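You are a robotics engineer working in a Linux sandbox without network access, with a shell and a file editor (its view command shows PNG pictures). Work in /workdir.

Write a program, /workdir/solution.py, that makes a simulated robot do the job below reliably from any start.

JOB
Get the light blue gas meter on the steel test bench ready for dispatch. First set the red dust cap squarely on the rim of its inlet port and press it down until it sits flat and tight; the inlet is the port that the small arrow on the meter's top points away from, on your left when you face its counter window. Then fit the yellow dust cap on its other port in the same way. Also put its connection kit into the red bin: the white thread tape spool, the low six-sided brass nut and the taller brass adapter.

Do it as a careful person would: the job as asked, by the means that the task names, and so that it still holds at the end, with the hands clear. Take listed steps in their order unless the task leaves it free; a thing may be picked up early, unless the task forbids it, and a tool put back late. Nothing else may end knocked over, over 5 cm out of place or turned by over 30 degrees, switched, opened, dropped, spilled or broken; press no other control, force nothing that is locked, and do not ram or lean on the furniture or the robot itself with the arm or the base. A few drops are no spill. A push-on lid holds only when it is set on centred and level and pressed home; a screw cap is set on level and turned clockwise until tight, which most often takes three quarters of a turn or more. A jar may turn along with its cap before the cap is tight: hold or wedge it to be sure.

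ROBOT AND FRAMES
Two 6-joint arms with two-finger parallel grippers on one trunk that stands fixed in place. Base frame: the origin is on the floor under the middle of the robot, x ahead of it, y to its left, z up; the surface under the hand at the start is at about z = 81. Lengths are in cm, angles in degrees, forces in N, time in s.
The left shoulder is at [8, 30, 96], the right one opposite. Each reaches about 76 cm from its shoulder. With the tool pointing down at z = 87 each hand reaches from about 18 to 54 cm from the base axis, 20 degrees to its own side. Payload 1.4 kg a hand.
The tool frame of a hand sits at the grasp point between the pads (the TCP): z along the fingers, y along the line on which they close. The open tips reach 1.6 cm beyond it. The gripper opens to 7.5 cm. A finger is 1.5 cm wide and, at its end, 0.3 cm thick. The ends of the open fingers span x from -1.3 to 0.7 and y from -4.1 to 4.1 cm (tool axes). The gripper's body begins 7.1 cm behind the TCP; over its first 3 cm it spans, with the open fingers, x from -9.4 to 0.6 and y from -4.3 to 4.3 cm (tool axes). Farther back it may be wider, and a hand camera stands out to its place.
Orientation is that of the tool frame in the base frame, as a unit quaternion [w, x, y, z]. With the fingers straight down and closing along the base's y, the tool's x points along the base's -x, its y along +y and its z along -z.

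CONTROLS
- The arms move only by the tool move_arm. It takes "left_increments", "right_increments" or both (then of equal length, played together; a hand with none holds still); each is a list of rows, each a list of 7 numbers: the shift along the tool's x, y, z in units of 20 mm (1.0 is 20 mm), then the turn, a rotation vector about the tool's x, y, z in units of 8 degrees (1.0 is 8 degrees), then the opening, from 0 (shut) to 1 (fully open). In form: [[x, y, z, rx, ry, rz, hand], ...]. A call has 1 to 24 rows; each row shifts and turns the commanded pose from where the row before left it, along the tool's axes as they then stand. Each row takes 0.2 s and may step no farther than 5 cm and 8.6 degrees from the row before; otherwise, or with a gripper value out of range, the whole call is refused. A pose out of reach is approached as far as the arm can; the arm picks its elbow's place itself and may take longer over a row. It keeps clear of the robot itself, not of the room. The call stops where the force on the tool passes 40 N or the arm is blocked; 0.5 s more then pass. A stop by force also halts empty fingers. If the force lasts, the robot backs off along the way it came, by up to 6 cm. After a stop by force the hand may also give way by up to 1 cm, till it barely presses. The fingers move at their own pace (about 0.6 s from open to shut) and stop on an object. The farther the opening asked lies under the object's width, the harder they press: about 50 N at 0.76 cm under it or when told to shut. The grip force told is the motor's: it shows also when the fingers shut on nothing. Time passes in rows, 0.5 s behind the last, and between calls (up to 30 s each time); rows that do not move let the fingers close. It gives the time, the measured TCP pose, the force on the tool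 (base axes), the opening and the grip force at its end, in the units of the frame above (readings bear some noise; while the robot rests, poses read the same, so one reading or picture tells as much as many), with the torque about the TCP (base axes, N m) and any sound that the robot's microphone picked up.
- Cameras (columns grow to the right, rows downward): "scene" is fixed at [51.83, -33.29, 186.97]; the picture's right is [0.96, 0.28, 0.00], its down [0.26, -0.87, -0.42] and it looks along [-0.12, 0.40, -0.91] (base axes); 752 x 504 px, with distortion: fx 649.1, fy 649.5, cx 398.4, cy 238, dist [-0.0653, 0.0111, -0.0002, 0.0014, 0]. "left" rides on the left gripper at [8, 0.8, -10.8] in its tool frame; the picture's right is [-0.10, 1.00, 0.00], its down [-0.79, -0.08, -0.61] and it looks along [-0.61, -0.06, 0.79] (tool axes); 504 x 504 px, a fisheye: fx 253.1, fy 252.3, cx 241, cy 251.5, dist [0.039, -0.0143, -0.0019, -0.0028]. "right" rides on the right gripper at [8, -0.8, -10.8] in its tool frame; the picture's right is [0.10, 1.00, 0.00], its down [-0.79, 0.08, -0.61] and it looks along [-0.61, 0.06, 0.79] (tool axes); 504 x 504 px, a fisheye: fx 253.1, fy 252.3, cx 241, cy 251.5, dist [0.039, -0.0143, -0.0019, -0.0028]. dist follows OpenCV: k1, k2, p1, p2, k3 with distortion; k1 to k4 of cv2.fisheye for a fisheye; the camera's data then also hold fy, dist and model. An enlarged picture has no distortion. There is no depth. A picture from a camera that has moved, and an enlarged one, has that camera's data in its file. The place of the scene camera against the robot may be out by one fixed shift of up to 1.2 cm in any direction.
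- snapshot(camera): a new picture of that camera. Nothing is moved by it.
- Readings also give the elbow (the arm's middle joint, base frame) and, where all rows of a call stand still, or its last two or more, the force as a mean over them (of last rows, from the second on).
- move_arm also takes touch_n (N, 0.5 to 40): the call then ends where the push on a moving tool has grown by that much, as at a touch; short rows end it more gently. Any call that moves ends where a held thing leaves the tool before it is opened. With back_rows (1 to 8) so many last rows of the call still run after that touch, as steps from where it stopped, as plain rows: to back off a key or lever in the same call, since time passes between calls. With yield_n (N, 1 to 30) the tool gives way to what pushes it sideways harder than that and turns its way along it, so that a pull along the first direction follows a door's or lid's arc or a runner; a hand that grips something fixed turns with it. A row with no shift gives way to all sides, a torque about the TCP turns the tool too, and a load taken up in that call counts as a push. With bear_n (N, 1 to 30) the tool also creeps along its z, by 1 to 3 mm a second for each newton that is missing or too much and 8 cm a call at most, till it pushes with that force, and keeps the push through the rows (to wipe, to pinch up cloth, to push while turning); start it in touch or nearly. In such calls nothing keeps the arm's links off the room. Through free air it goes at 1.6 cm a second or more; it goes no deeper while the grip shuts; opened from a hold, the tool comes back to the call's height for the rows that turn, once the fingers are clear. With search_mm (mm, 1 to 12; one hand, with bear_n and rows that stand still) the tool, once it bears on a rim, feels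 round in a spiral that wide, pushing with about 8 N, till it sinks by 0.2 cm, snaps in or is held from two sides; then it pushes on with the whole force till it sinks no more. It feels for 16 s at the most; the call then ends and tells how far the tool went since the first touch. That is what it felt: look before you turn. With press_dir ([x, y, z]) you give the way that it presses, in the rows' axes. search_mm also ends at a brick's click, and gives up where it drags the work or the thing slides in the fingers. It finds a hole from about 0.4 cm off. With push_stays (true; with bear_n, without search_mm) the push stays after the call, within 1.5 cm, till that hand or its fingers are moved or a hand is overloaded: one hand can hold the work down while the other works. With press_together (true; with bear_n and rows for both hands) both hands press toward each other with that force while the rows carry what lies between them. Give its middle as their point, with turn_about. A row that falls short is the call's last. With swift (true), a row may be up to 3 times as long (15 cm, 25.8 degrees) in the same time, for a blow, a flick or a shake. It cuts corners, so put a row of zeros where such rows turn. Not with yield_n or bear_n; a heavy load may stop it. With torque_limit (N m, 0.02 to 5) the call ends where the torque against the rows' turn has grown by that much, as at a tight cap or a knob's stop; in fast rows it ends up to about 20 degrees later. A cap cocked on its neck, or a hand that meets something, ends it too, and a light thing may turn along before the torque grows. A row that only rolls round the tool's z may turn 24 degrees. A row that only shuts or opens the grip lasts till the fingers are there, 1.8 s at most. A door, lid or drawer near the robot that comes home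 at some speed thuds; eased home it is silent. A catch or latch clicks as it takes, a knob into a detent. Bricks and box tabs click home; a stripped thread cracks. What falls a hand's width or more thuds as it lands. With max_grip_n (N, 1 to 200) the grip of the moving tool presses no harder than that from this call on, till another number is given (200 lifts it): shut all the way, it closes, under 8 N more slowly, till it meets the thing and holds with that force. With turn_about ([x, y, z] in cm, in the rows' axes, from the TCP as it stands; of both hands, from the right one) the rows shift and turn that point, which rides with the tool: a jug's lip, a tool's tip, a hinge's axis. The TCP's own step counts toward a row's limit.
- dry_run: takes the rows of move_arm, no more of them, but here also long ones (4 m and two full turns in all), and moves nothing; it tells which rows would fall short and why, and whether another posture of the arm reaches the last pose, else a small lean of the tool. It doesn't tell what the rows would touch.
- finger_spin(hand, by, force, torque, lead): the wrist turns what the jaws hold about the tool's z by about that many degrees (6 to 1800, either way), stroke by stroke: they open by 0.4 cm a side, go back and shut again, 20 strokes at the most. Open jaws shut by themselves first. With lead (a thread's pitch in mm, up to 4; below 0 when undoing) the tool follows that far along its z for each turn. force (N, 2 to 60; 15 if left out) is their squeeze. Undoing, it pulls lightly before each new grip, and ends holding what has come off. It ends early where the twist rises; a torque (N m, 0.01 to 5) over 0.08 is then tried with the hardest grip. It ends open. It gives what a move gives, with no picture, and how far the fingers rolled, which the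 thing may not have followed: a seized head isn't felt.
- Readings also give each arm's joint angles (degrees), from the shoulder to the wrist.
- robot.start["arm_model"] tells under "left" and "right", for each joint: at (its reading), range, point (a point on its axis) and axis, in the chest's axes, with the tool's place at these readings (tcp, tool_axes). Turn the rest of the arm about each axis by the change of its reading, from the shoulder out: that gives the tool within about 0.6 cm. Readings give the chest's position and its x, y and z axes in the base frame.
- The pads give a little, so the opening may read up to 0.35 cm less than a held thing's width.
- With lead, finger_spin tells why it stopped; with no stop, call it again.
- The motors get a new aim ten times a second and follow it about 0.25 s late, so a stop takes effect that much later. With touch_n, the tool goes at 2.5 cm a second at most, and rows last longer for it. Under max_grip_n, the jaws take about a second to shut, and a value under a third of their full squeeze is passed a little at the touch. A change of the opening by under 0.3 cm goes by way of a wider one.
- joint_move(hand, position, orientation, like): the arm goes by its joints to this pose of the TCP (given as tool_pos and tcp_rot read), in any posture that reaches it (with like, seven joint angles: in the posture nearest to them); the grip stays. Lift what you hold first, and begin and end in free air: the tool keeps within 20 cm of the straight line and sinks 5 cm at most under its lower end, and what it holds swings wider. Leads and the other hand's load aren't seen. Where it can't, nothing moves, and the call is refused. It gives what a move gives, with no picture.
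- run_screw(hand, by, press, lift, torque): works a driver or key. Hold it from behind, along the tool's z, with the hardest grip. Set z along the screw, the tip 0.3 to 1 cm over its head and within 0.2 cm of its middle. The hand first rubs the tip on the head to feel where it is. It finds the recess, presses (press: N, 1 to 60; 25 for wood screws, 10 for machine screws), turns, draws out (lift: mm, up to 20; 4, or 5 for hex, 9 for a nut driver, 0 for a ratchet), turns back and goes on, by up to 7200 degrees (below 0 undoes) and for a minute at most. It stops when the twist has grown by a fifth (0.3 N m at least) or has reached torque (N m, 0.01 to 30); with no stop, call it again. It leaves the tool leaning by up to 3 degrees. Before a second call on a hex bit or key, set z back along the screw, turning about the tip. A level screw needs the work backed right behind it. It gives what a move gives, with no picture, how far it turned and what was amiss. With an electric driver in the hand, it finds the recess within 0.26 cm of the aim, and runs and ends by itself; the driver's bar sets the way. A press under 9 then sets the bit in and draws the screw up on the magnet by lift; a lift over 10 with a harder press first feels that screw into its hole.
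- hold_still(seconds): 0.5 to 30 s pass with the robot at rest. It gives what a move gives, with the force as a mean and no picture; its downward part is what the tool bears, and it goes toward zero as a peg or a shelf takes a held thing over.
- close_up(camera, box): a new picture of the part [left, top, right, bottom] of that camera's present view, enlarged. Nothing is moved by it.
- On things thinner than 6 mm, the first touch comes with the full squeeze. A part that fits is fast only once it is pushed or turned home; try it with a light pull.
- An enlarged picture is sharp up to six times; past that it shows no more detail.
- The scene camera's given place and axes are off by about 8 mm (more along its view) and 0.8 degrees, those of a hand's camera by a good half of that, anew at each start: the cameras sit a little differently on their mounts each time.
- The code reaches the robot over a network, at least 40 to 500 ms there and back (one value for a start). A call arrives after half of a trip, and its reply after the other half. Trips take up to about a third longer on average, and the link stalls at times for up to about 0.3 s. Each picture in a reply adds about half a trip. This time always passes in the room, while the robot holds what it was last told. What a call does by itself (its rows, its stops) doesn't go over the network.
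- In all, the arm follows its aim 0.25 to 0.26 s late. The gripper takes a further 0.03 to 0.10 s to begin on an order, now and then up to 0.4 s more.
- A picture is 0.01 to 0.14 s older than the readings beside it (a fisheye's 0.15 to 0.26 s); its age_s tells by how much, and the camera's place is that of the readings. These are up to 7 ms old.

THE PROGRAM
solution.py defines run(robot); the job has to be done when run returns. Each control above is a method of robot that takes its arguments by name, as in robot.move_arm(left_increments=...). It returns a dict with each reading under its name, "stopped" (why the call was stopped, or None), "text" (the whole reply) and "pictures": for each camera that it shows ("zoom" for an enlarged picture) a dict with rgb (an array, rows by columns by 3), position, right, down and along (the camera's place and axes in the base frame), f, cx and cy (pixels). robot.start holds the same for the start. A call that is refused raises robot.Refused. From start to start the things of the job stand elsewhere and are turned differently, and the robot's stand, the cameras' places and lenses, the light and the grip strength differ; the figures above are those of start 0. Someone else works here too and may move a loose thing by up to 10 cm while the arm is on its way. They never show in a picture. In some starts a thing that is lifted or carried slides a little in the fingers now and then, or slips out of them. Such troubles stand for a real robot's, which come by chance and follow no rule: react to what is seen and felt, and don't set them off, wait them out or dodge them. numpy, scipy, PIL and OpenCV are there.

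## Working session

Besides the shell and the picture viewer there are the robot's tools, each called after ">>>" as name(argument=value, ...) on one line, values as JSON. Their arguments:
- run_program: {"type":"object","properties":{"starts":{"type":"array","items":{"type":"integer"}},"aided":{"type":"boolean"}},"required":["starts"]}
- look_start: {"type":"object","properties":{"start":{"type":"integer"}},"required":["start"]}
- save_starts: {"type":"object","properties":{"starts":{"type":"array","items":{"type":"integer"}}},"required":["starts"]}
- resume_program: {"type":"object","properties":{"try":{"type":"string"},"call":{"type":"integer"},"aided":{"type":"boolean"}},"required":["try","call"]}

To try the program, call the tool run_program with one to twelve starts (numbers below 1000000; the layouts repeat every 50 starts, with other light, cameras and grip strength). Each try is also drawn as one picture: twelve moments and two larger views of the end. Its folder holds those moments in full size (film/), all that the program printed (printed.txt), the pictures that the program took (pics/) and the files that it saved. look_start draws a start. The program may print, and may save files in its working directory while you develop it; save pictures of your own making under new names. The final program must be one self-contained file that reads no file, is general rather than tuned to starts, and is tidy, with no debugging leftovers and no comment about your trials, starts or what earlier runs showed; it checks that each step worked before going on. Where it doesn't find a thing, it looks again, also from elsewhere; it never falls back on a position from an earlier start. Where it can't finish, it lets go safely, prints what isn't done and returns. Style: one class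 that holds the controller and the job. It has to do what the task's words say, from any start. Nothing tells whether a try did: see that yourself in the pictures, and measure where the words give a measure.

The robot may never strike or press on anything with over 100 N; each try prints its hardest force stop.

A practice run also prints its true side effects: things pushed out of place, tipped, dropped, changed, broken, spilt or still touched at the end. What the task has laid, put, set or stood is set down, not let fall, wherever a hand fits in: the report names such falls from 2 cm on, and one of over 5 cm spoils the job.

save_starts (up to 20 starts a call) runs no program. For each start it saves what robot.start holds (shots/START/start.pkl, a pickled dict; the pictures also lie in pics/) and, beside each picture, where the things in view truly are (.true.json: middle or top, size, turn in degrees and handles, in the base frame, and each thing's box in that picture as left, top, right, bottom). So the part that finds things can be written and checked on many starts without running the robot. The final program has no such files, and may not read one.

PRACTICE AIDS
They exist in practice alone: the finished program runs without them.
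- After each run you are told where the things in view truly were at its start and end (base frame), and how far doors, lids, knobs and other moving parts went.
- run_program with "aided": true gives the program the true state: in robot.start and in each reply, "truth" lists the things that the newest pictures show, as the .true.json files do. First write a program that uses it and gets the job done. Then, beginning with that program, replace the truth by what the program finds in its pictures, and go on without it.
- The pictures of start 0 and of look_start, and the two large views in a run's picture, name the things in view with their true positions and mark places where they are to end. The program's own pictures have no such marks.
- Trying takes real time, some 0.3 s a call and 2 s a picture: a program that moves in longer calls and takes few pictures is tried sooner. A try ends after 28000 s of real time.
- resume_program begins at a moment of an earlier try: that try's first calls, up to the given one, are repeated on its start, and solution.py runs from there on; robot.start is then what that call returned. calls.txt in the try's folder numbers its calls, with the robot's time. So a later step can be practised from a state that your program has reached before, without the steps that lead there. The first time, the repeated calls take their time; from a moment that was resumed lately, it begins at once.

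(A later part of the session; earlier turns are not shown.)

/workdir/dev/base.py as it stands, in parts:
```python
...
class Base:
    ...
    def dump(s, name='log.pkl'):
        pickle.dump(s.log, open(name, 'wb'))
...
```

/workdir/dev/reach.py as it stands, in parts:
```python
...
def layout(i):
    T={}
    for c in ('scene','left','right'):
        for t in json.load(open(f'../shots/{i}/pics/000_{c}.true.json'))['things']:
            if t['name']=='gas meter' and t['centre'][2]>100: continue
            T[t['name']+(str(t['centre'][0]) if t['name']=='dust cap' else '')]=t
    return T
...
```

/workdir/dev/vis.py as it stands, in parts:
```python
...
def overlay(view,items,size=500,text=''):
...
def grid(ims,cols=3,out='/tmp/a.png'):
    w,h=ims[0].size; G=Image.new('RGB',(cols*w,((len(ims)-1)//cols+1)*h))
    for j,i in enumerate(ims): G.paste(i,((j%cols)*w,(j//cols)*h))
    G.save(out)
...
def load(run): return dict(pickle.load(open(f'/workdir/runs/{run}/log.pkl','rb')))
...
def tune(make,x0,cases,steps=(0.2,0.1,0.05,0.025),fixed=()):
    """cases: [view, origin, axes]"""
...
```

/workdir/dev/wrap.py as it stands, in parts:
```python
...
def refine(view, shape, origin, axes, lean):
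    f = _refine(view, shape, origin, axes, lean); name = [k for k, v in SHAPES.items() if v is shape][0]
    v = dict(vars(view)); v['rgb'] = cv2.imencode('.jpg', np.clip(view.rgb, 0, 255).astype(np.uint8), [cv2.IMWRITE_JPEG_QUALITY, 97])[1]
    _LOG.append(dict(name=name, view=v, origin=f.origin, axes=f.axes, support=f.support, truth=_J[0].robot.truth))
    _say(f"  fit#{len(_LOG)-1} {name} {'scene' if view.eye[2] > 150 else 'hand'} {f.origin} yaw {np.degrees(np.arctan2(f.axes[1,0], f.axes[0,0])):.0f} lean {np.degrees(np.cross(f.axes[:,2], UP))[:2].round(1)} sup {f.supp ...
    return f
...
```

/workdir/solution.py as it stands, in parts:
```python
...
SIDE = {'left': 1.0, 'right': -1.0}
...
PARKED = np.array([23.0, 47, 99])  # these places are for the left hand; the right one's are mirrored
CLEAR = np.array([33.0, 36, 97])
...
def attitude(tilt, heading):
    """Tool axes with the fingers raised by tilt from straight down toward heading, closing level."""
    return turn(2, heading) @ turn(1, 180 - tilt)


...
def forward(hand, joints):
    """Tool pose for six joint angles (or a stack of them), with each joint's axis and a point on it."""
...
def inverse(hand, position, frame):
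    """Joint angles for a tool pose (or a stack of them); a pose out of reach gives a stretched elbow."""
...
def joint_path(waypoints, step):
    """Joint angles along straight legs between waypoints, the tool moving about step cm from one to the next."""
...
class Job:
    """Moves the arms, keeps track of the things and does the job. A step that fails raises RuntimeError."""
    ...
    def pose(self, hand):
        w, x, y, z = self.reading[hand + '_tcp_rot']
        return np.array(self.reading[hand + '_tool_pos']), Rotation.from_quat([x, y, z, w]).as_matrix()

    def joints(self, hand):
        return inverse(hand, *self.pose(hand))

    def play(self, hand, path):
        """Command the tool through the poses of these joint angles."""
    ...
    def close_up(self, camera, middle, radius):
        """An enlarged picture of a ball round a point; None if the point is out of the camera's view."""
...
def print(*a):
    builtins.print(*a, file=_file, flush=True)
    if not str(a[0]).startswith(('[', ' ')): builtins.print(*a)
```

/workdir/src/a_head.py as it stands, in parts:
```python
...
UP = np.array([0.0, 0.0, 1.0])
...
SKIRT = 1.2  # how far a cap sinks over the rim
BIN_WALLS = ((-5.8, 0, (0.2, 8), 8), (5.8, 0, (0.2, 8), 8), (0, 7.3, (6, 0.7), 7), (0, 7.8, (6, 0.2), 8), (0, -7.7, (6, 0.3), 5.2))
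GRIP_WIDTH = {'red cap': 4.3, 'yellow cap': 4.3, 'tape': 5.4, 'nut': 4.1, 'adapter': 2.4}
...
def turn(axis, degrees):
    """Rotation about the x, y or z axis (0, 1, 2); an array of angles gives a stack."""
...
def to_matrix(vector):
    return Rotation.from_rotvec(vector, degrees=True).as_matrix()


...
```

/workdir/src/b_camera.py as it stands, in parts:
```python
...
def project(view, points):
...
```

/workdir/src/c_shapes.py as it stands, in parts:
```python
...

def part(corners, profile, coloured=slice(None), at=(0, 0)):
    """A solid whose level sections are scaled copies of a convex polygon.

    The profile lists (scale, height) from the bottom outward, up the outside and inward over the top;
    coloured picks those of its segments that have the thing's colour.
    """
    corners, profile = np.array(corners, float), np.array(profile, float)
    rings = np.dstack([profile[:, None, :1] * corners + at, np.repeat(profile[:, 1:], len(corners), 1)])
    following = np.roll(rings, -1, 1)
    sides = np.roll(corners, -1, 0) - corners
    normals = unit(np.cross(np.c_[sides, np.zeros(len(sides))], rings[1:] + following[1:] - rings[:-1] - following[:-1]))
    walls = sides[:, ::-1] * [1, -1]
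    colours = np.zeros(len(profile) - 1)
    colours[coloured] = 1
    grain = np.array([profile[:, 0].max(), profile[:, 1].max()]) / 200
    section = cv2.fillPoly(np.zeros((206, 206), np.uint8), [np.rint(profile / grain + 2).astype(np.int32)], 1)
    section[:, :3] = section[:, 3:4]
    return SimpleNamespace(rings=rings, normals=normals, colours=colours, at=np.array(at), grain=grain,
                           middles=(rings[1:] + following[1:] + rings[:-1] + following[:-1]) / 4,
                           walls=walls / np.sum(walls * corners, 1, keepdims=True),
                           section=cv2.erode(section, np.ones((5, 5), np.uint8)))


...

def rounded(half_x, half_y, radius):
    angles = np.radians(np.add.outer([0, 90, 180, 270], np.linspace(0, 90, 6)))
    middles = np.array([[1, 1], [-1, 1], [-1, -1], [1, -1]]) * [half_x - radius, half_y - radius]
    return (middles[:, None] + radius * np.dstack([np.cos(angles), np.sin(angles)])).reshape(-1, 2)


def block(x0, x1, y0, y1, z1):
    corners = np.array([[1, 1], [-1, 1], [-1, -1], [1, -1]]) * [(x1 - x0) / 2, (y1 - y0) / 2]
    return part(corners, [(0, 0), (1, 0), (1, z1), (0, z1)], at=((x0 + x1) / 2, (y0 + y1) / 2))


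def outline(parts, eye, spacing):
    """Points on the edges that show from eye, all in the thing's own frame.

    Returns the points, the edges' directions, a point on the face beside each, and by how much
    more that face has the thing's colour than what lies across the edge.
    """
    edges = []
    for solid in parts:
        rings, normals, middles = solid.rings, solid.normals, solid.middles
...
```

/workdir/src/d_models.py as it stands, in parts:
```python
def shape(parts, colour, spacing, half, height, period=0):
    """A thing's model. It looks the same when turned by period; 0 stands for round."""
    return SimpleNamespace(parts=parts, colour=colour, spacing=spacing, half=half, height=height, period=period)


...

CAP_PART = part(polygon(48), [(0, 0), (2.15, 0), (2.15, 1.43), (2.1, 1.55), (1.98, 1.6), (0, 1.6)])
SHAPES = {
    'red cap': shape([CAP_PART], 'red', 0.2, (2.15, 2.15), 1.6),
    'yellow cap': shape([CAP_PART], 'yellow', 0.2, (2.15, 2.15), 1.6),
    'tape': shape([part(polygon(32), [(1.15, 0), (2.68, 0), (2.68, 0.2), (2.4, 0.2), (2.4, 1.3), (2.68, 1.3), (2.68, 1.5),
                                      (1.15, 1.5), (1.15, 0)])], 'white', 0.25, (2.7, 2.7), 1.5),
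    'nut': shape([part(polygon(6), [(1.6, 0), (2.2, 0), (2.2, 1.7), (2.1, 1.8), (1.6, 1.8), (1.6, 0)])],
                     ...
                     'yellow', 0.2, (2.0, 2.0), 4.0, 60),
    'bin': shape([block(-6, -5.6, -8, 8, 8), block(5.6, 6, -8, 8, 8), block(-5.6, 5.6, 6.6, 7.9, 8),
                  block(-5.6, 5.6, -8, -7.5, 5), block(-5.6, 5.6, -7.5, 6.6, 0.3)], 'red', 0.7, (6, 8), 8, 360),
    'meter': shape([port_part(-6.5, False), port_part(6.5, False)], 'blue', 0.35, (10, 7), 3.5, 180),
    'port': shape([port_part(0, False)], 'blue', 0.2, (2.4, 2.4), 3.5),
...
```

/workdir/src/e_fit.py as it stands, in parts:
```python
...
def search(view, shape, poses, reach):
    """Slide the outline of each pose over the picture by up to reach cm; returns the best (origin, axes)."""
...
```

View /tmp/a.png

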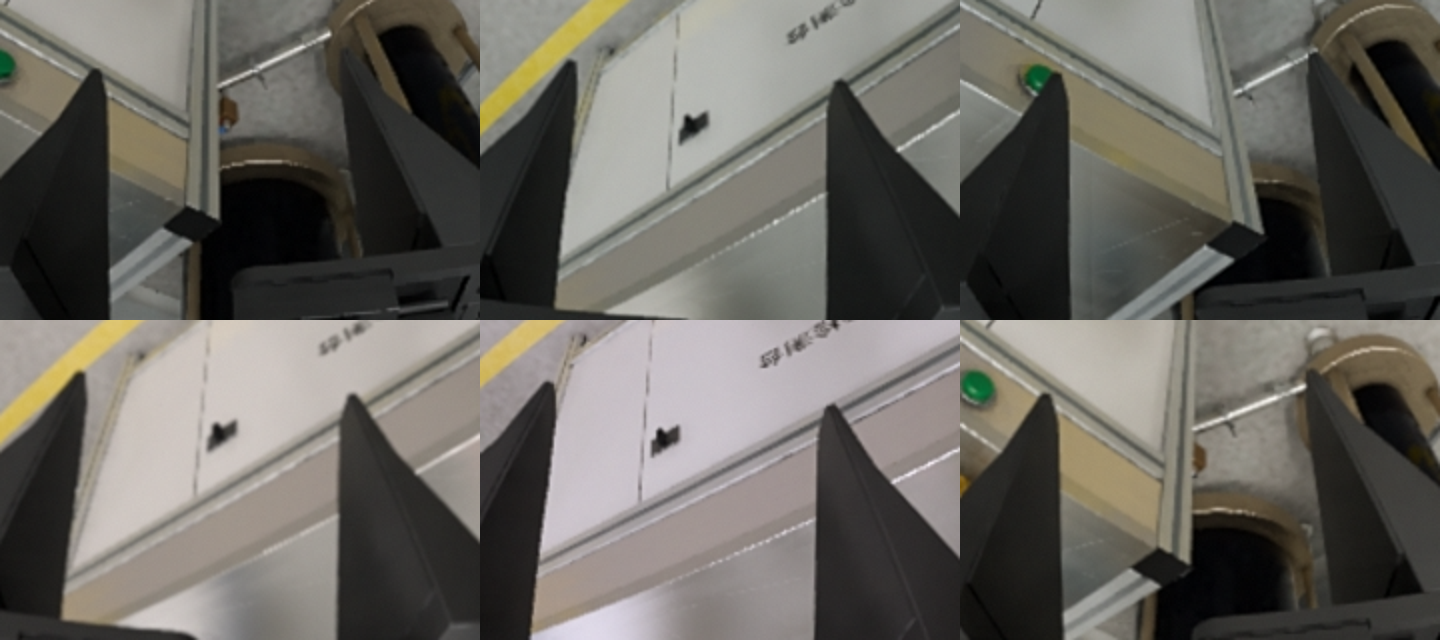

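```bash
cd /workdir; cat >> dev/vis.py <<'E'
from types import SimpleNamespace
def fits(run,name=None):
    out=[]
    for i,e in enumerate(pickle.load(open(f'/workdir/runs/{run}/log.pkl','rb'))):
        if name and e['name']!=name: continue
        v=SimpleNamespace(**e['view']); v.rgb=cv2.imdecode(v.rgb,1).astype(np.float32); e['view']=v; e['i']=i; out.append(e)
    return out
E
cat > /tmp/b1.py <<'E'
import sys; sys.path.insert(0,'/workdir/dev')
from vis import *
ims=[]
for run,k in (('012_start17',1),('012_start17',5),('013_start4',1),('013_start4',3),('013_start5',1),('013_start1',1)):
    e=fits(run,'bin')[k]; ims.append(overlay(e['view'],[(SHAPES['bin'],e['origin'],e['axes'])],520,f"{run} {e['i']}"))
grid(ims,3)
E
python /tmp/b1.py; python - <<'E'
import json
for i in range(20):
    T=json.load(open(f'/workdir/shots/{i}/'+[f for f in __import__('os').listdir(f'/workdir/shots/{i}') if 'scene' in f and 'true' in f][0])) if 0 else None
import sys,os; sys.path.insert(0,'/workdir/dev'); os.chdir('/workdir/dev')
from reach import layout
import numpy as np
for i in range(20):
    T=layout(i); b=T['flat-cell bin']; f=lambda k:'%s r%.0f'%(np.round(T[k]['centre'][:2]),np.hypot(T[k]['centre'][0]-6,T[k]['centre'][1]-30))
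    print(i,'bin',f('flat-cell bin'),b['yaw'],'tape',f('thread tape'),'nut',f('union nut'),'ad',f('brass adapter'),'meter',np.round(T['gas meter']['centre'][:2]),T['gas meter']['yaw'])
print(b)
E
```

```text
0 bin [59. 16.] r55 0.0 tape [45. 13.] r43 nut [42. 31.] r36 ad [52. 34.] r46 meter [52. -7.] 16.0
1 bin [64. 27.] r58 0.0 tape [50. 26.] r44 nut [52. 50.] r50 ad [65. 40.] r60 meter [58. -3.] 76.0
2 bin [64. 23.] r58 0.0 tape [51. 16.] r47 nut [59. 40.] r54 ad [51. 46.] r48 meter [62.  0.] -179.0
3 bin [62. 25.] r56 0.0 tape [43. 36.] r37 nut [48. 22.] r43 ad [47. 49.] r45 meter [52. -2.] 160.0
4 bin [67. 15.] r63 174.0 tape [54. 11.] r52 nut [54. 26.] r48 ad [66. 38.] r61 meter [ 60. -14.] -62.0
5 bin [62. 13.] r58 -9.0 tape [48. 10.] r46 nut [48. 33.] r43 ad [68. 26.] r62 meter [ 58. -11.] -90.0
6 bin [63. 30.] r57 -179.0 tape [50. 24.] r45 nut [51. 38.] r46 ad [48. 48.] r45 meter [59. -4.] 157.0
7 bin [63. 11.] r61 3.0 tape [51.  9.] r49 nut [62. 28.] r56 ad [64. 43.] r59 meter [ 58. -10.] -90.0
8 bin [59. 10.] r57 0.0 tape [46. 17.] r42 nut [59. 23.] r53 ad [55. 36.] r49 meter [ 50. -13.] 92.0
9 bin [63. 30.] r57 180.0 tape [51. 20.] r46 nut [50. 33.] r44 ad [57. 56.] r57 meter [54.  3.] -106.0
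10 bin [62. 19.] r58 -179.0 tape [52.  6.] r52 nut [53. 18.] r48 ad [48. 31.] r42 meter [ 64. -10.] -92.0
11 bin [64. 12.] r61 0.0 tape [53. 15.] r49 nut [53. 28.] r47 ad [51. 41.] r47 meter [ 59. -12.] -71.0
12 bin [62. 20.] r57 0.0 tape [48. 24.] r43 nut [46. 35.] r41 ad [53. 41.] r48 meter [52. -7.] -136.0
13 bin [61. 25.] r55 0.0 tape [49. 23.] r43 nut [47. 30.] r41 ad [52. 52.] r51 meter [56.  2.] 167.0
14 bin [57. 16.] r53 -170.0 tape [45. 17.] r41 nut [57. 33.] r51 ad [47. 44.] r43 meter [52. -8.] 47.0
15 bin [59. 24.] r53 0.0 tape [46. 22.] r41 nut [49. 33.] r43 ad [54. 50.] r52 meter [52.  1.] -158.0
16 bin [59. 16.] r55 0.0 tape [47.  6.] r47 nut [46. 22.] r41 ad [59. 40.] r54 meter [ 49. -11.] -12.0
17 bin [60. 20.] r55 0.0 tape [49. 16.] r45 nut [50. 29.] r44 ad [53. 42.] r48 meter [56. -5.] 52.0
18 bin [64.  7.] r62 -3.0 tape [52.  6.] r52 nut [62. 27.] r56 ad [49. 24.] r44 meter [ 57. -18.] 180.0
19 bin [64. 31.] r58 0.0 tape [52. 45.] r48 nut [62. 45.] r58 ad [48. 57.] r50 meter [57. -2.] 44.0
{'name': 'flat-cell bin', 'centre': [64.0, 31.2, 85.0], 'size': [12.0, 16.0, 8.0], 'yaw': 0.0, 'tilt': 0, 'foot_top_z': [81.0, 89.0], 'handles': [[64.0, 23.5, 85.0]], 'box': [485, 304, 529, 363]}
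```

View /tmp/a.png

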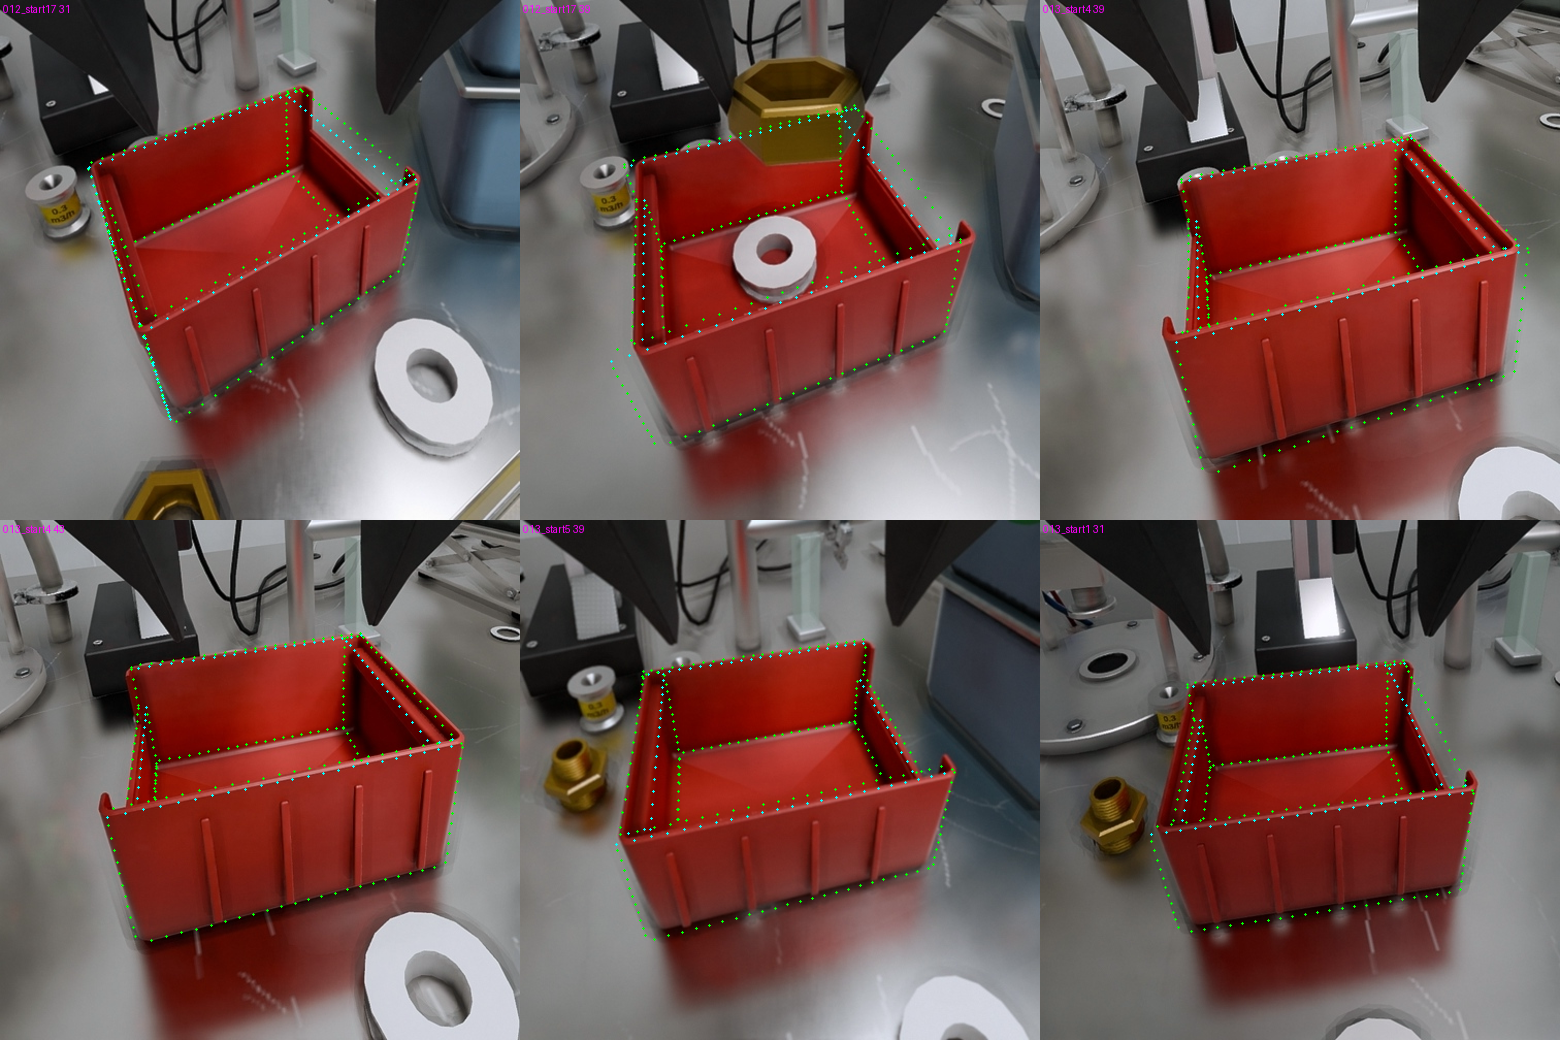

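```bash
cd /workdir; cat > /tmp/b2.py <<'E'
import sys; sys.path.insert(0,'/workdir/dev')
from vis import *
def make(x):
    a,t,b1,b2,h1,c1,c,h2,fl=x
    return shape([block(-a,-a+t,-b1,b2,8),block(a-t,a,-b1,b2,8),block(-a+t,a-t,b2-t,b2,8),block(-a+t,a-t,c,b2-t,h2),
                  block(-a+t,a-t,-b1,-c1,h1),block(-a+t,a-t,-c1,c,fl)],'red',0.7,(6,8),8,360)
x0=[5.8,0.3,7.7,7.7,4.7,7.2,6.7,6.8,0.4]
cases=[]
for run,ks in (('012_start17',(1,3)),('013_start4',(1,3)),('013_start5',(1,3)),('013_start1',(1,)),('013_start3',(1,)),('013_start0',(1,5)),('013_start2',(1,))):
    F=fits(run,'bin')
    for k in ks:
        e=F[k]; t=[t for t in e['truth'] if 'bin' in t['name']][0]; v=e['view']; sh=make(x0)
        poses=[(v.eye+(e['origin']-v.eye)*r,turn(2,t['yaw']+d)) for r in np.linspace(.92,1.08,7) for d in (-4,0,4)]
        f=refine(v,sh,*search(v,sh,poses,2),4); cases.append([v,f.origin,f.axes])
x=tune(make,x0,cases,(0.3,0.15,0.08))
pickle.dump((x,cases),open('/tmp/bin.pkl','wb'))
grid([overlay(c[0],[(make(x),c[1],c[2])],520) for c in [cases[i] for i in (0,1,2,4,6,9)]],3)
print([round(refine(c[0],make(x),c[1],c[2],4).support,2) for c in cases])
E
time python /tmp/b2.py
```

```text
<string>:164: RuntimeWarning: divide by zero encountered in divide
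<string>:164: RuntimeWarning: invalid value encountered in divide
<string>:216: RuntimeWarning: invalid value encountered in cast
Traceback (most recent call last):
  File "/tmp/b2.py", line 15, in <module>
    x=tune(make,x0,cases,(0.3,0.15,0.08))
  File "/workdir/dev/vis.py", line 43, in tune
    y=x.copy(); y[i]+=d; s=sc(y)
                           ~~^^^
  File "/workdir/dev/vis.py", line 37, in sc
    sh=make(x); return np.mean([sharp_score(c[0],sh,c[1],c[2],round(max(1,0.6*st*c[0].focal[0]/length(c[1]-c[0].eye)),1)) for c in cases])
                                ~~~~~~~~~~~^^^^^^^^^^^^^^^^^^^^^^^^^^^^^^^^^^^^^^^^^^^^^^^^^^^^^^^^^^^^^^^^^^^^^^^^^^^^^^
  File "/workdir/dev/vis.py", line 26, in sharp_score
    _,px,n,c=drawn(v,sh,o,a)
             ~~~~~^^^^^^^^^^
  File "<string>", line 258, in drawn
  File "<string>", line 217, in outline
IndexError: index -9223372036854775808 is out of bounds for axis 1 with size 206

real	0m11.817s
user	0m11.712s
sys	0m0.288s
```

View /tmp/a.png

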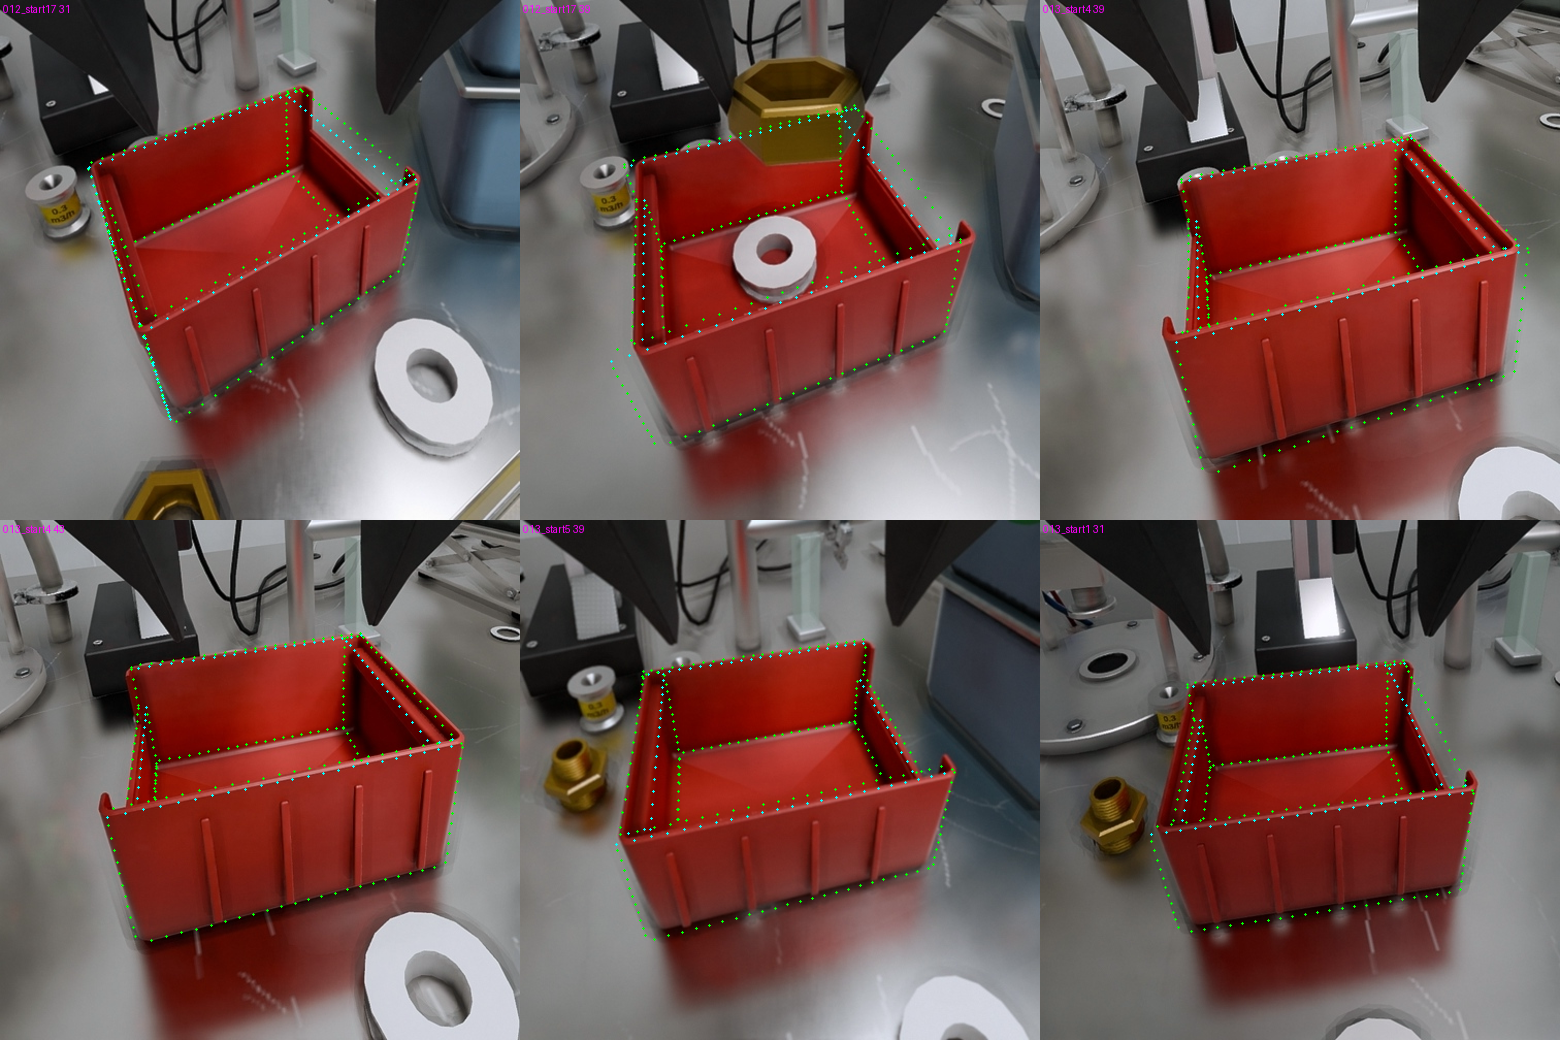

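```bash
cd /workdir; sed -i 's/^    a,t,b1,b2,h1,c1,c,h2,fl=x/    a,t,b1,b2,h1,c1,c,h2,fl=x; fl=max(fl,.1); c1=min(c1,b1-.1); c=min(c,b2-t-.1)/; s/x=tune(make,x0,cases,(0.3,0.15,0.08))/x=tune(make,x0,cases,(0.3,0.15,0.08),fixed=(1,))/; s/,520) for/,400) for/' /tmp/b2.py; time python /tmp/b2.py
```

```text
0.3 [5.8 0.3 7.7 7.7 5.  7.5 6.7 6.8 0.4] 0.726
0.15 [5.8 0.3 7.7 7.7 5.  7.5 6.7 6.8 0.4] 0.651
0.08 [5.8  0.3  7.7  7.62 5.   7.5  6.7  6.8  0.4 ] 0.643
[np.float64(0.58), np.float64(0.64), np.float64(0.58), np.float64(0.6), np.float64(0.6), np.float64(0.61), np.float64(0.59), np.float64(0.6), np.float64(0.6), np.float64(0.63), np.float64(0.25)]
real	0m48.208s
user	0m47.982s
sys	0m0.408s
```

View /tmp/a.png

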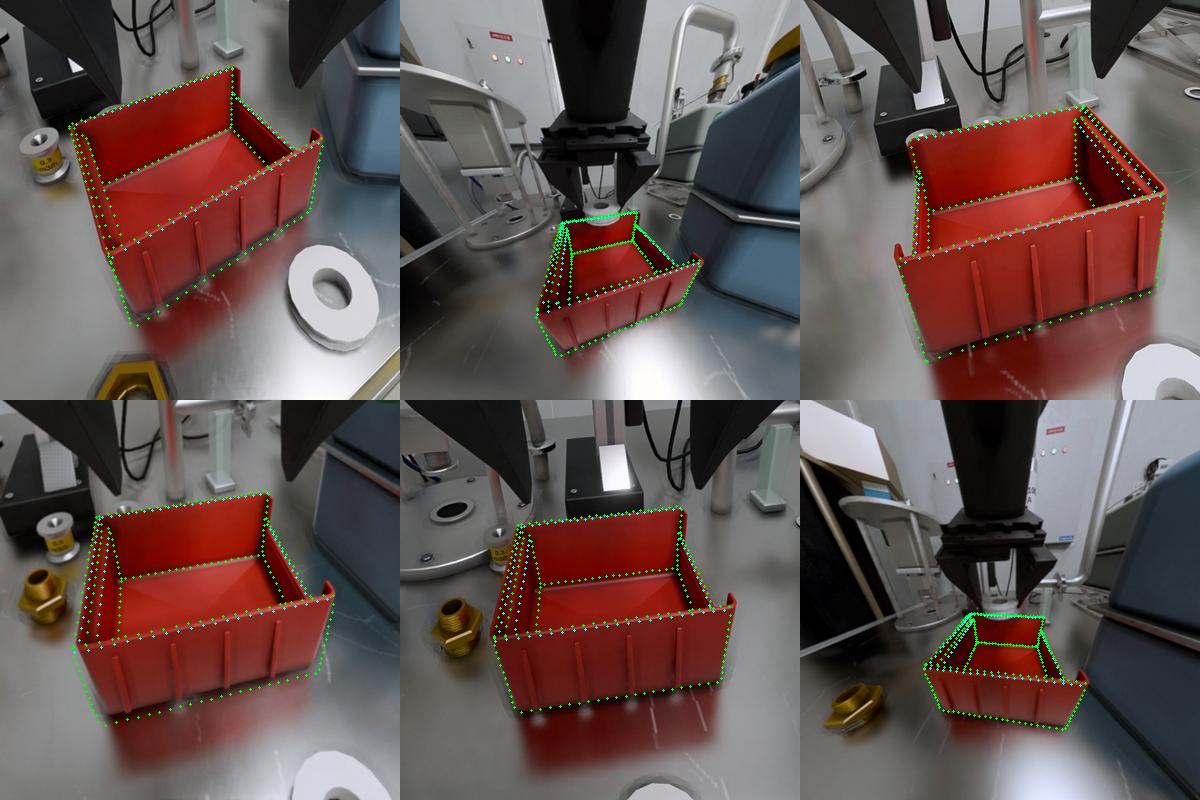

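```bash
cd /workdir; cat > /tmp/b3.py <<'E'
import sys; sys.path.insert(0,'/workdir/dev')
from vis import *
x,cases=pickle.load(open('/tmp/bin.pkl','rb'))
ims=[]
for i in (0,2):
    v=cases[i][0]; print(v.rgb.shape)
    im=Image.fromarray(np.clip(255*(v.rgb/255)**.75,0,255).astype(np.uint8)).resize((1000,int(1000*v.rgb.shape[0]/v.rgb.shape[1])),Image.BICUBIC).rotate(180).crop((150,130,950,930)); ims.append(im)
grid(ims,2)
E
python /tmp/b3.py
```

```text
(504, 504, 3)
(504, 504, 3)
```

View /tmp/a.png

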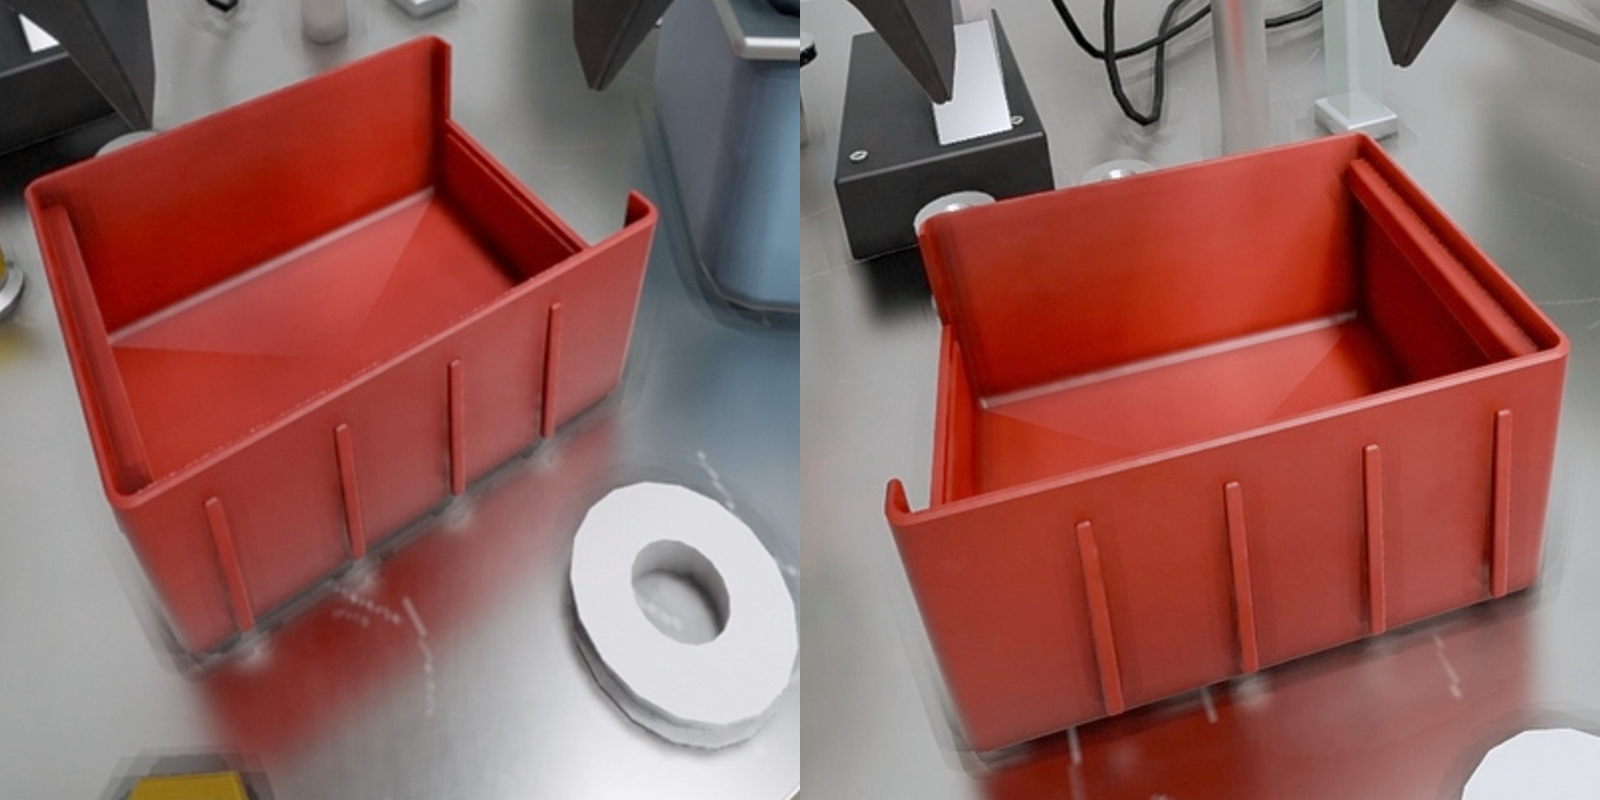

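```bash
cd /workdir; cat > /tmp/b4.py <<'E'
import sys; sys.path.insert(0,'/workdir/dev')
from vis import *
from scipy.optimize import least_squares
x,cases=pickle.load(open('/tmp/bin.pkl','rb'))
px=lambda p:(1000-(np.array(p,float)+[150,130])-.5)*.504-.5
def pts(g):
    b,H,a0,b0,fl,h1,rx=g; a=6
    A=[((a,b,H),(22,186)),((a,-b,H),(445,31)),((-a,-b,H),(663,215)),((-a,b,H),(113,513)),((-a0,b0,0),(192,660)),((-a0,-b0,0),(622,386)),((a0-.3,-b0+.3,fl),(437,190)),((rx,-b+(b-b0)*(1-h1/H),h1),(451,119)),((rx,-b,H),(451,43)),((-rx,-b,H),(635,188))]
    B=[((-a,b,H),(568,130)),((a,b,H),(773,347)),((a,-b,H),(89,522)),((-a,-b,H),(126,217)),((a0,-b0,0),(172,760)),((a0,b0,0),(736,583)),((-a0+.3,-b0+.3,fl),(179,404)),((-a0+.3,b0-.3,fl),(562,315)),((-rx,-b+(b-b0)*(1-h1/H),h1),(142,326)),((rx,-b,H),(87,481))]
    return A,B
def res(z):
    r=[]
    for P,c,p in zip(pts(z[:7]),(cases[0],cases[2]),z[7:].reshape(2,6)):
        X=np.array([q[0] for q in P])@(c[2]@to_matrix(p[3:])).T+c[1]+p[:3]
        r.append((project(c[0],X)-px([q[1] for q in P])).ravel())
    return np.concatenate(r)
s=least_squares(res,[8,8,5.6,7.6,.4,5,4.7]+[0]*12); print(s.x,s.fun.round(1))
for c,p in zip((cases[0],cases[2]),s.x[7:].reshape(2,6)): print(c[1]+p[:3])
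E
python /tmp/b4.py
```

```text
[ 8.33  8.51  5.75  7.95  0.47  4.69  4.93  1.16 -0.87 -1.55 -1.86  0.04 -1.21  0.81 -0.41 -1.19  0.06 -0.66 -0.13] [-1.2 -0.3  2.6  0.   0.2  1.4  0.1  0.2  0.4 -0.8  0.9 -0.1 -0.1  0.7 -0.5  0.4 -1.9  0.  -0.6 -1.3  0.5  0.2 -0.3 -0.1  1.3 -0.1  2.6 -0.3  0.2  1.3 -0.8 -0.9 -0.2 -0.6  0.6  0.  -1.3  0.  -2.1
  0.1]
[61.87 18.77 80.39]
[67.3  13.72 79.18]
```

```bash
cd /workdir; python - <<'E'
import re
s=open('src/c_shapes.py').read()
s=s.replace('''def part(corners, profile, coloured=slice(None), at=(0, 0)):''','''def part(corners, profile, coloured=slice(None), at=(0, 0), ceiling=np.inf):''')
s=s.replace('''    coloured picks those of its segments that have the thing's colour.
''','''    coloured picks those of its segments that have the thing's colour; ceiling cuts corners short.
''')
s=s.replace('''np.repeat(profile[:, 1:], len(corners), 1)])''','''np.minimum(np.repeat(profile[:, 1:], len(corners), 1), ceiling)])''')
a=s.index('def rounded'); b=s.index('def outline')
s=s[:a]+s[b:]
open('src/c_shapes.py','w').write(s)
s=open('src/d_models.py').read()
s=s.replace('''CAP_PART =''','''def bin_part():
    """A tapered tray with rounded corners, whose wall is cut down to a lip at the -y end."""
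    half = np.array([(4.6, -7.9), (4.7, -7.9), (5.2, -7.9), (5.54, -7.76), (5.68, -7.4), (5.68, 7.4), (5.54, 7.76), (5.2, 7.9)])
    corners = np.vstack([half, half[::-1] * [-1, 1]])
    return part(corners, [(0, 0), (0.957, 0), (1, 8), (0.955, 8), (0.912, BIN_FLOOR), (0, BIN_FLOOR)],
                ceiling=np.where(np.abs(corners[:, 0]) < 4.65, 4.45, 8))


CAP_PART =''')
a=s.index("    'bin': shape"); b=s.index("    'meter': shape")
s=s[:a]+"    'bin': shape([bin_part()], 'red', 0.7, (6, 8), 8, 360),\n"+s[b:]
open('src/d_models.py','w').write(s)
s=open('src/a_head.py').read()
s=s.replace("BIN_WALLS =","BIN_FLOOR = 0.4\nBIN_WALLS =")
open('src/a_head.py','w').write(s)
E
cat > /tmp/b5.py <<'E'
import sys; sys.path.insert(0,'/workdir/dev')
from vis import *
sh=SHAPES['bin']; ims=[]
for run in ['012_start17']+[f'013_start{i}' for i in range(6)]:
    F=fits(run); ref=[e for e in F if e['name'] in('tape',) and e['view'].eye[2]<150][:1]
    t=[t for t in ref[0]['truth'] if 'tape' in t['name']][0]; print(run,'tape err',ref[0]['origin']-[*t['centre'][:2],81])
    for e in [e for e in F if e['name']=='bin'][:5]:
        t=[t for t in e['truth'] if 'bin' in t['name']]; v=e['view']
        if not t: continue
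        t=t[0]; R=[]
        for flip in (0,180):
            poses=[(v.eye+(e['origin']-v.eye)*r,turn(2,t['yaw']+d+flip)) for r in (np.linspace(.92,1.08,5) if v.eye[2]<150 else [1]) for d in (-5,0,5)]
            R.append(refine(v,sh,*search(v,sh,poses,2),4 if v.eye[2]<150 else .5))
        f=R[0]; print('   ',e['i'],f.origin-[*t['centre'][:2],81],'sup %.2f %.2f'%(f.support,R[1].support),'lean',np.degrees(np.cross(f.axes[:,2],UP))[:2].round(1))
        if v.eye[2]<150: ims.append(overlay(v,[(sh,f.origin,f.axes)],400))
grid(ims[::4][:6],3)
E
python /tmp/b5.py
```

```text
012_start17 tape err [ 0.52 -0.98  0.54]
    1 [-0.21 -0.48 -1.5 ] sup 0.43 0.49 lean [0.  0.1]
    31 [ 0.44 -0.52  1.18] sup 0.65 0.60 lean [1.1 3.7]
    34 [ 0.35 -0.21  0.99] sup 0.52 0.47 lean [0.9 2.7]
    35 [ 0.21 -0.25  1.02] sup 0.52 0.53 lean [-1.   1.6]
    36 [0.25 0.29 1.09] sup 0.61 0.57 lean [-0.6  2.4]
013_start0 tape err [-0.81 -0.17 -0.94]
    1 [-0.78  0.72  0.73] sup 0.52 0.31 lean [0.1 0.2]
    58 [-1.24 -0.51 -0.69] sup 0.78 0.72 lean [ 1.8 -1.2]
    61 [-0.25  0.58 -0.55] sup 0.67 0.56 lean [0.7 1.5]
    62 [-0.87  0.8   0.16] sup 0.64 0.66 lean [-1.1 -0.4]
    65 [-0.11  0.69 -0.14] sup 0.56 0.51 lean [-0.1  2.1]
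013_start1 tape err [ 0.57 -0.22 -2.1 ]
    1 [-0.89  0.25  3.6 ] sup 0.66 0.58 lean [-0.  -0.3]
    31 [ 0.24 -0.41 -1.81] sup 0.70 0.64 lean [ 0.7 -1.1]
    32 [ 0.24 -0.38 -1.81] sup 0.75 0.67 lean [ 0.6 -1. ]
    35 [ 1.36  0.03 -1.37] sup 0.71 0.65 lean [-0.3  2.1]
    38 [ 1.62 -0.02 -1.34] sup 0.68 0.63 lean [0.9 2.2]
013_start2 tape err [36.24 31.21 -0.3 ]
    1 [-0.84 -1.16  4.86] sup 0.64 0.38 lean [ 0.2 -0.1]
    2 [-14.54 -48.93  -1.93] sup 0.21 0.22 lean [0.  0.2]
    3 [-0.71  1.62  4.35] sup 0.26 0.26 lean [-0.   0.1]
    4 [ 1.77 -4.03 -2.82] sup 0.28 0.27 lean [0. 0.]
    46 [-0.48 -0.3   0.21] sup 0.73 0.64 lean [0.1 0.5]
013_start3 tape err [ 0.83 -0.24 -0.58]
    1 [-0.56  1.03  0.49] sup 0.52 0.41 lean [ 0.2 -0. ]
    40 [ 0.52 -0.29 -0.21] sup 0.75 0.59 lean [-0.4  2.6]
    43 [ 0.5  -0.17 -0.52] sup 0.63 0.55 lean [0.4 1.1]
    44 [ 0.55 -0.2  -0.18] sup 0.57 0.55 lean [1.1 1.8]
    47 [ 0.56 -0.16 -0.27] sup 0.58 0.50 lean [0.4 2.3]
013_start4 tape err [-0.22 -0.27 -0.26]
    1 [ 1.37  1.59 -2.16] sup 0.54 0.38 lean [0.  0.1]
    39 [-0.47 -0.27 -0.21] sup 0.72 0.66 lean [1.4 0.3]
    42 [ 0.54  0.08 -0.73] sup 0.54 0.54 lean [0.8 0.8]
    43 [-0.53  0.84  0.23] sup 0.68 0.61 lean [-0.8  0.5]
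    46 [ 0.2   0.7  -0.01] sup 0.56 0.53 lean [0.2 1.1]
013_start5 tape err [ 1.08 -0.17 -0.35]
    1 [ 1.14 -1.05  2.02] sup 0.52 0.56 lean [0.1 0.1]
    39 [ 0.98  0.04 -0.06] sup 0.71 0.65 lean [-0.2  2.8]
    42 [0.33 0.13 0.29] sup 0.64 0.66 lean [-0.3  0.8]
    45 [0.99 0.14 0.06] sup 0.72 0.47 lean [0.7 2.2]
    46 [ 0.59 -0.21  0.1 ] sup 0.63 0.48 lean [-0.2  0.2]
```

```bash
cd /workdir
cat > dev/e7.py <<'E'
import pickle
np.set_printoptions(suppress=True, linewidth=220, precision=2)
def run(robot):
    J = Job(robot); out = {'start': {k: v for k, v in robot.start.items() if k != 'truth'}}; L = []
    def shot(h, tag):
        r = robot.close_up(camera=h, box=[140, 190, 350, 340]); out[h, tag] = (r['pictures']['zoom'], J.pose(h), J.reading[h + '_opening'])
    def rec(h, tag):
        q = np.delete(J.reading[h + '_joint angles'], 2); L.append((h, tag, J.aim[h].copy(), J.joints(h), q))
    for h in SIDE:
        s = SIDE[h]; rec(h, 'start'); J.play(h, [J.aim[h]] * 3); rec(h, 'still'); shot(h, 0)
        J.play(h, joint_path([J.aim[h], inverse(h, CLEAR * [1, s, 1], attitude(0, 0))], 2.3)); shot(h, 1)
        J.play(h, joint_path([J.aim[h], inverse(h, PARKED * [1, s, 1], attitude(0, 45 * s))], 2.3)); shot(h, 2)
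        J.play(h, joint_path([J.aim[h], inverse(h, PARKED * [1, s, 1], attitude(0, 100 * s))], 2.3)); shot(h, 3)
        J.play(h, joint_path([J.aim[h], inverse(h, PARKED * [1, s, 1], attitude(0, 45 * s))], 2.3))
        for e in (100, 80, 60, 45, 35, 28, 22):
            q = np.array([-50, 88 - 0.55 * e - 12, e, 0, 90, 0.]); q[3] = 135 - q[1] - q[2]
            for d in (1, -1):
                J.play(h, joint_path([J.aim[h], q - 3 * d, q], 1.5)); rec(h, (e, d))
        J.play(h, joint_path([J.aim[h], inverse(h, PARKED * [1, s, 1], attitude(0, 45 * s))], 2.3))
    out['L'] = L; pickle.dump(out, open('log.pkl', 'wb'))
E
cat src/[a-z]_*.py dev/e7.py > solution.py; python - <<'E'
import sys; sys.path.insert(0,'/workdir/dev')
from vis import *
for e in (100,60,22):
    q = np.array([-50, 88 - 0.55 * e - 12, e, 0, 90, 0.]); q[3] = 135 - q[1] - q[2]; print(forward('left',q)[0])
print(inverse('left',PARKED,attitude(0,100)))
E
```

```text
[37.77 67.87 93.07]
[43.99 75.28 95.54]
[46.88 78.72 95.25]
[-52.73  -0.88 103.2   77.68  90.    47.27]
```

```bash
cd /workdir; sed -i 's/np.array(\[-50, 88/np.array([-80, 88/' dev/e7.py; cat src/[a-z]_*.py dev/e7.py > solution.py
```

```text
(no output)
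```

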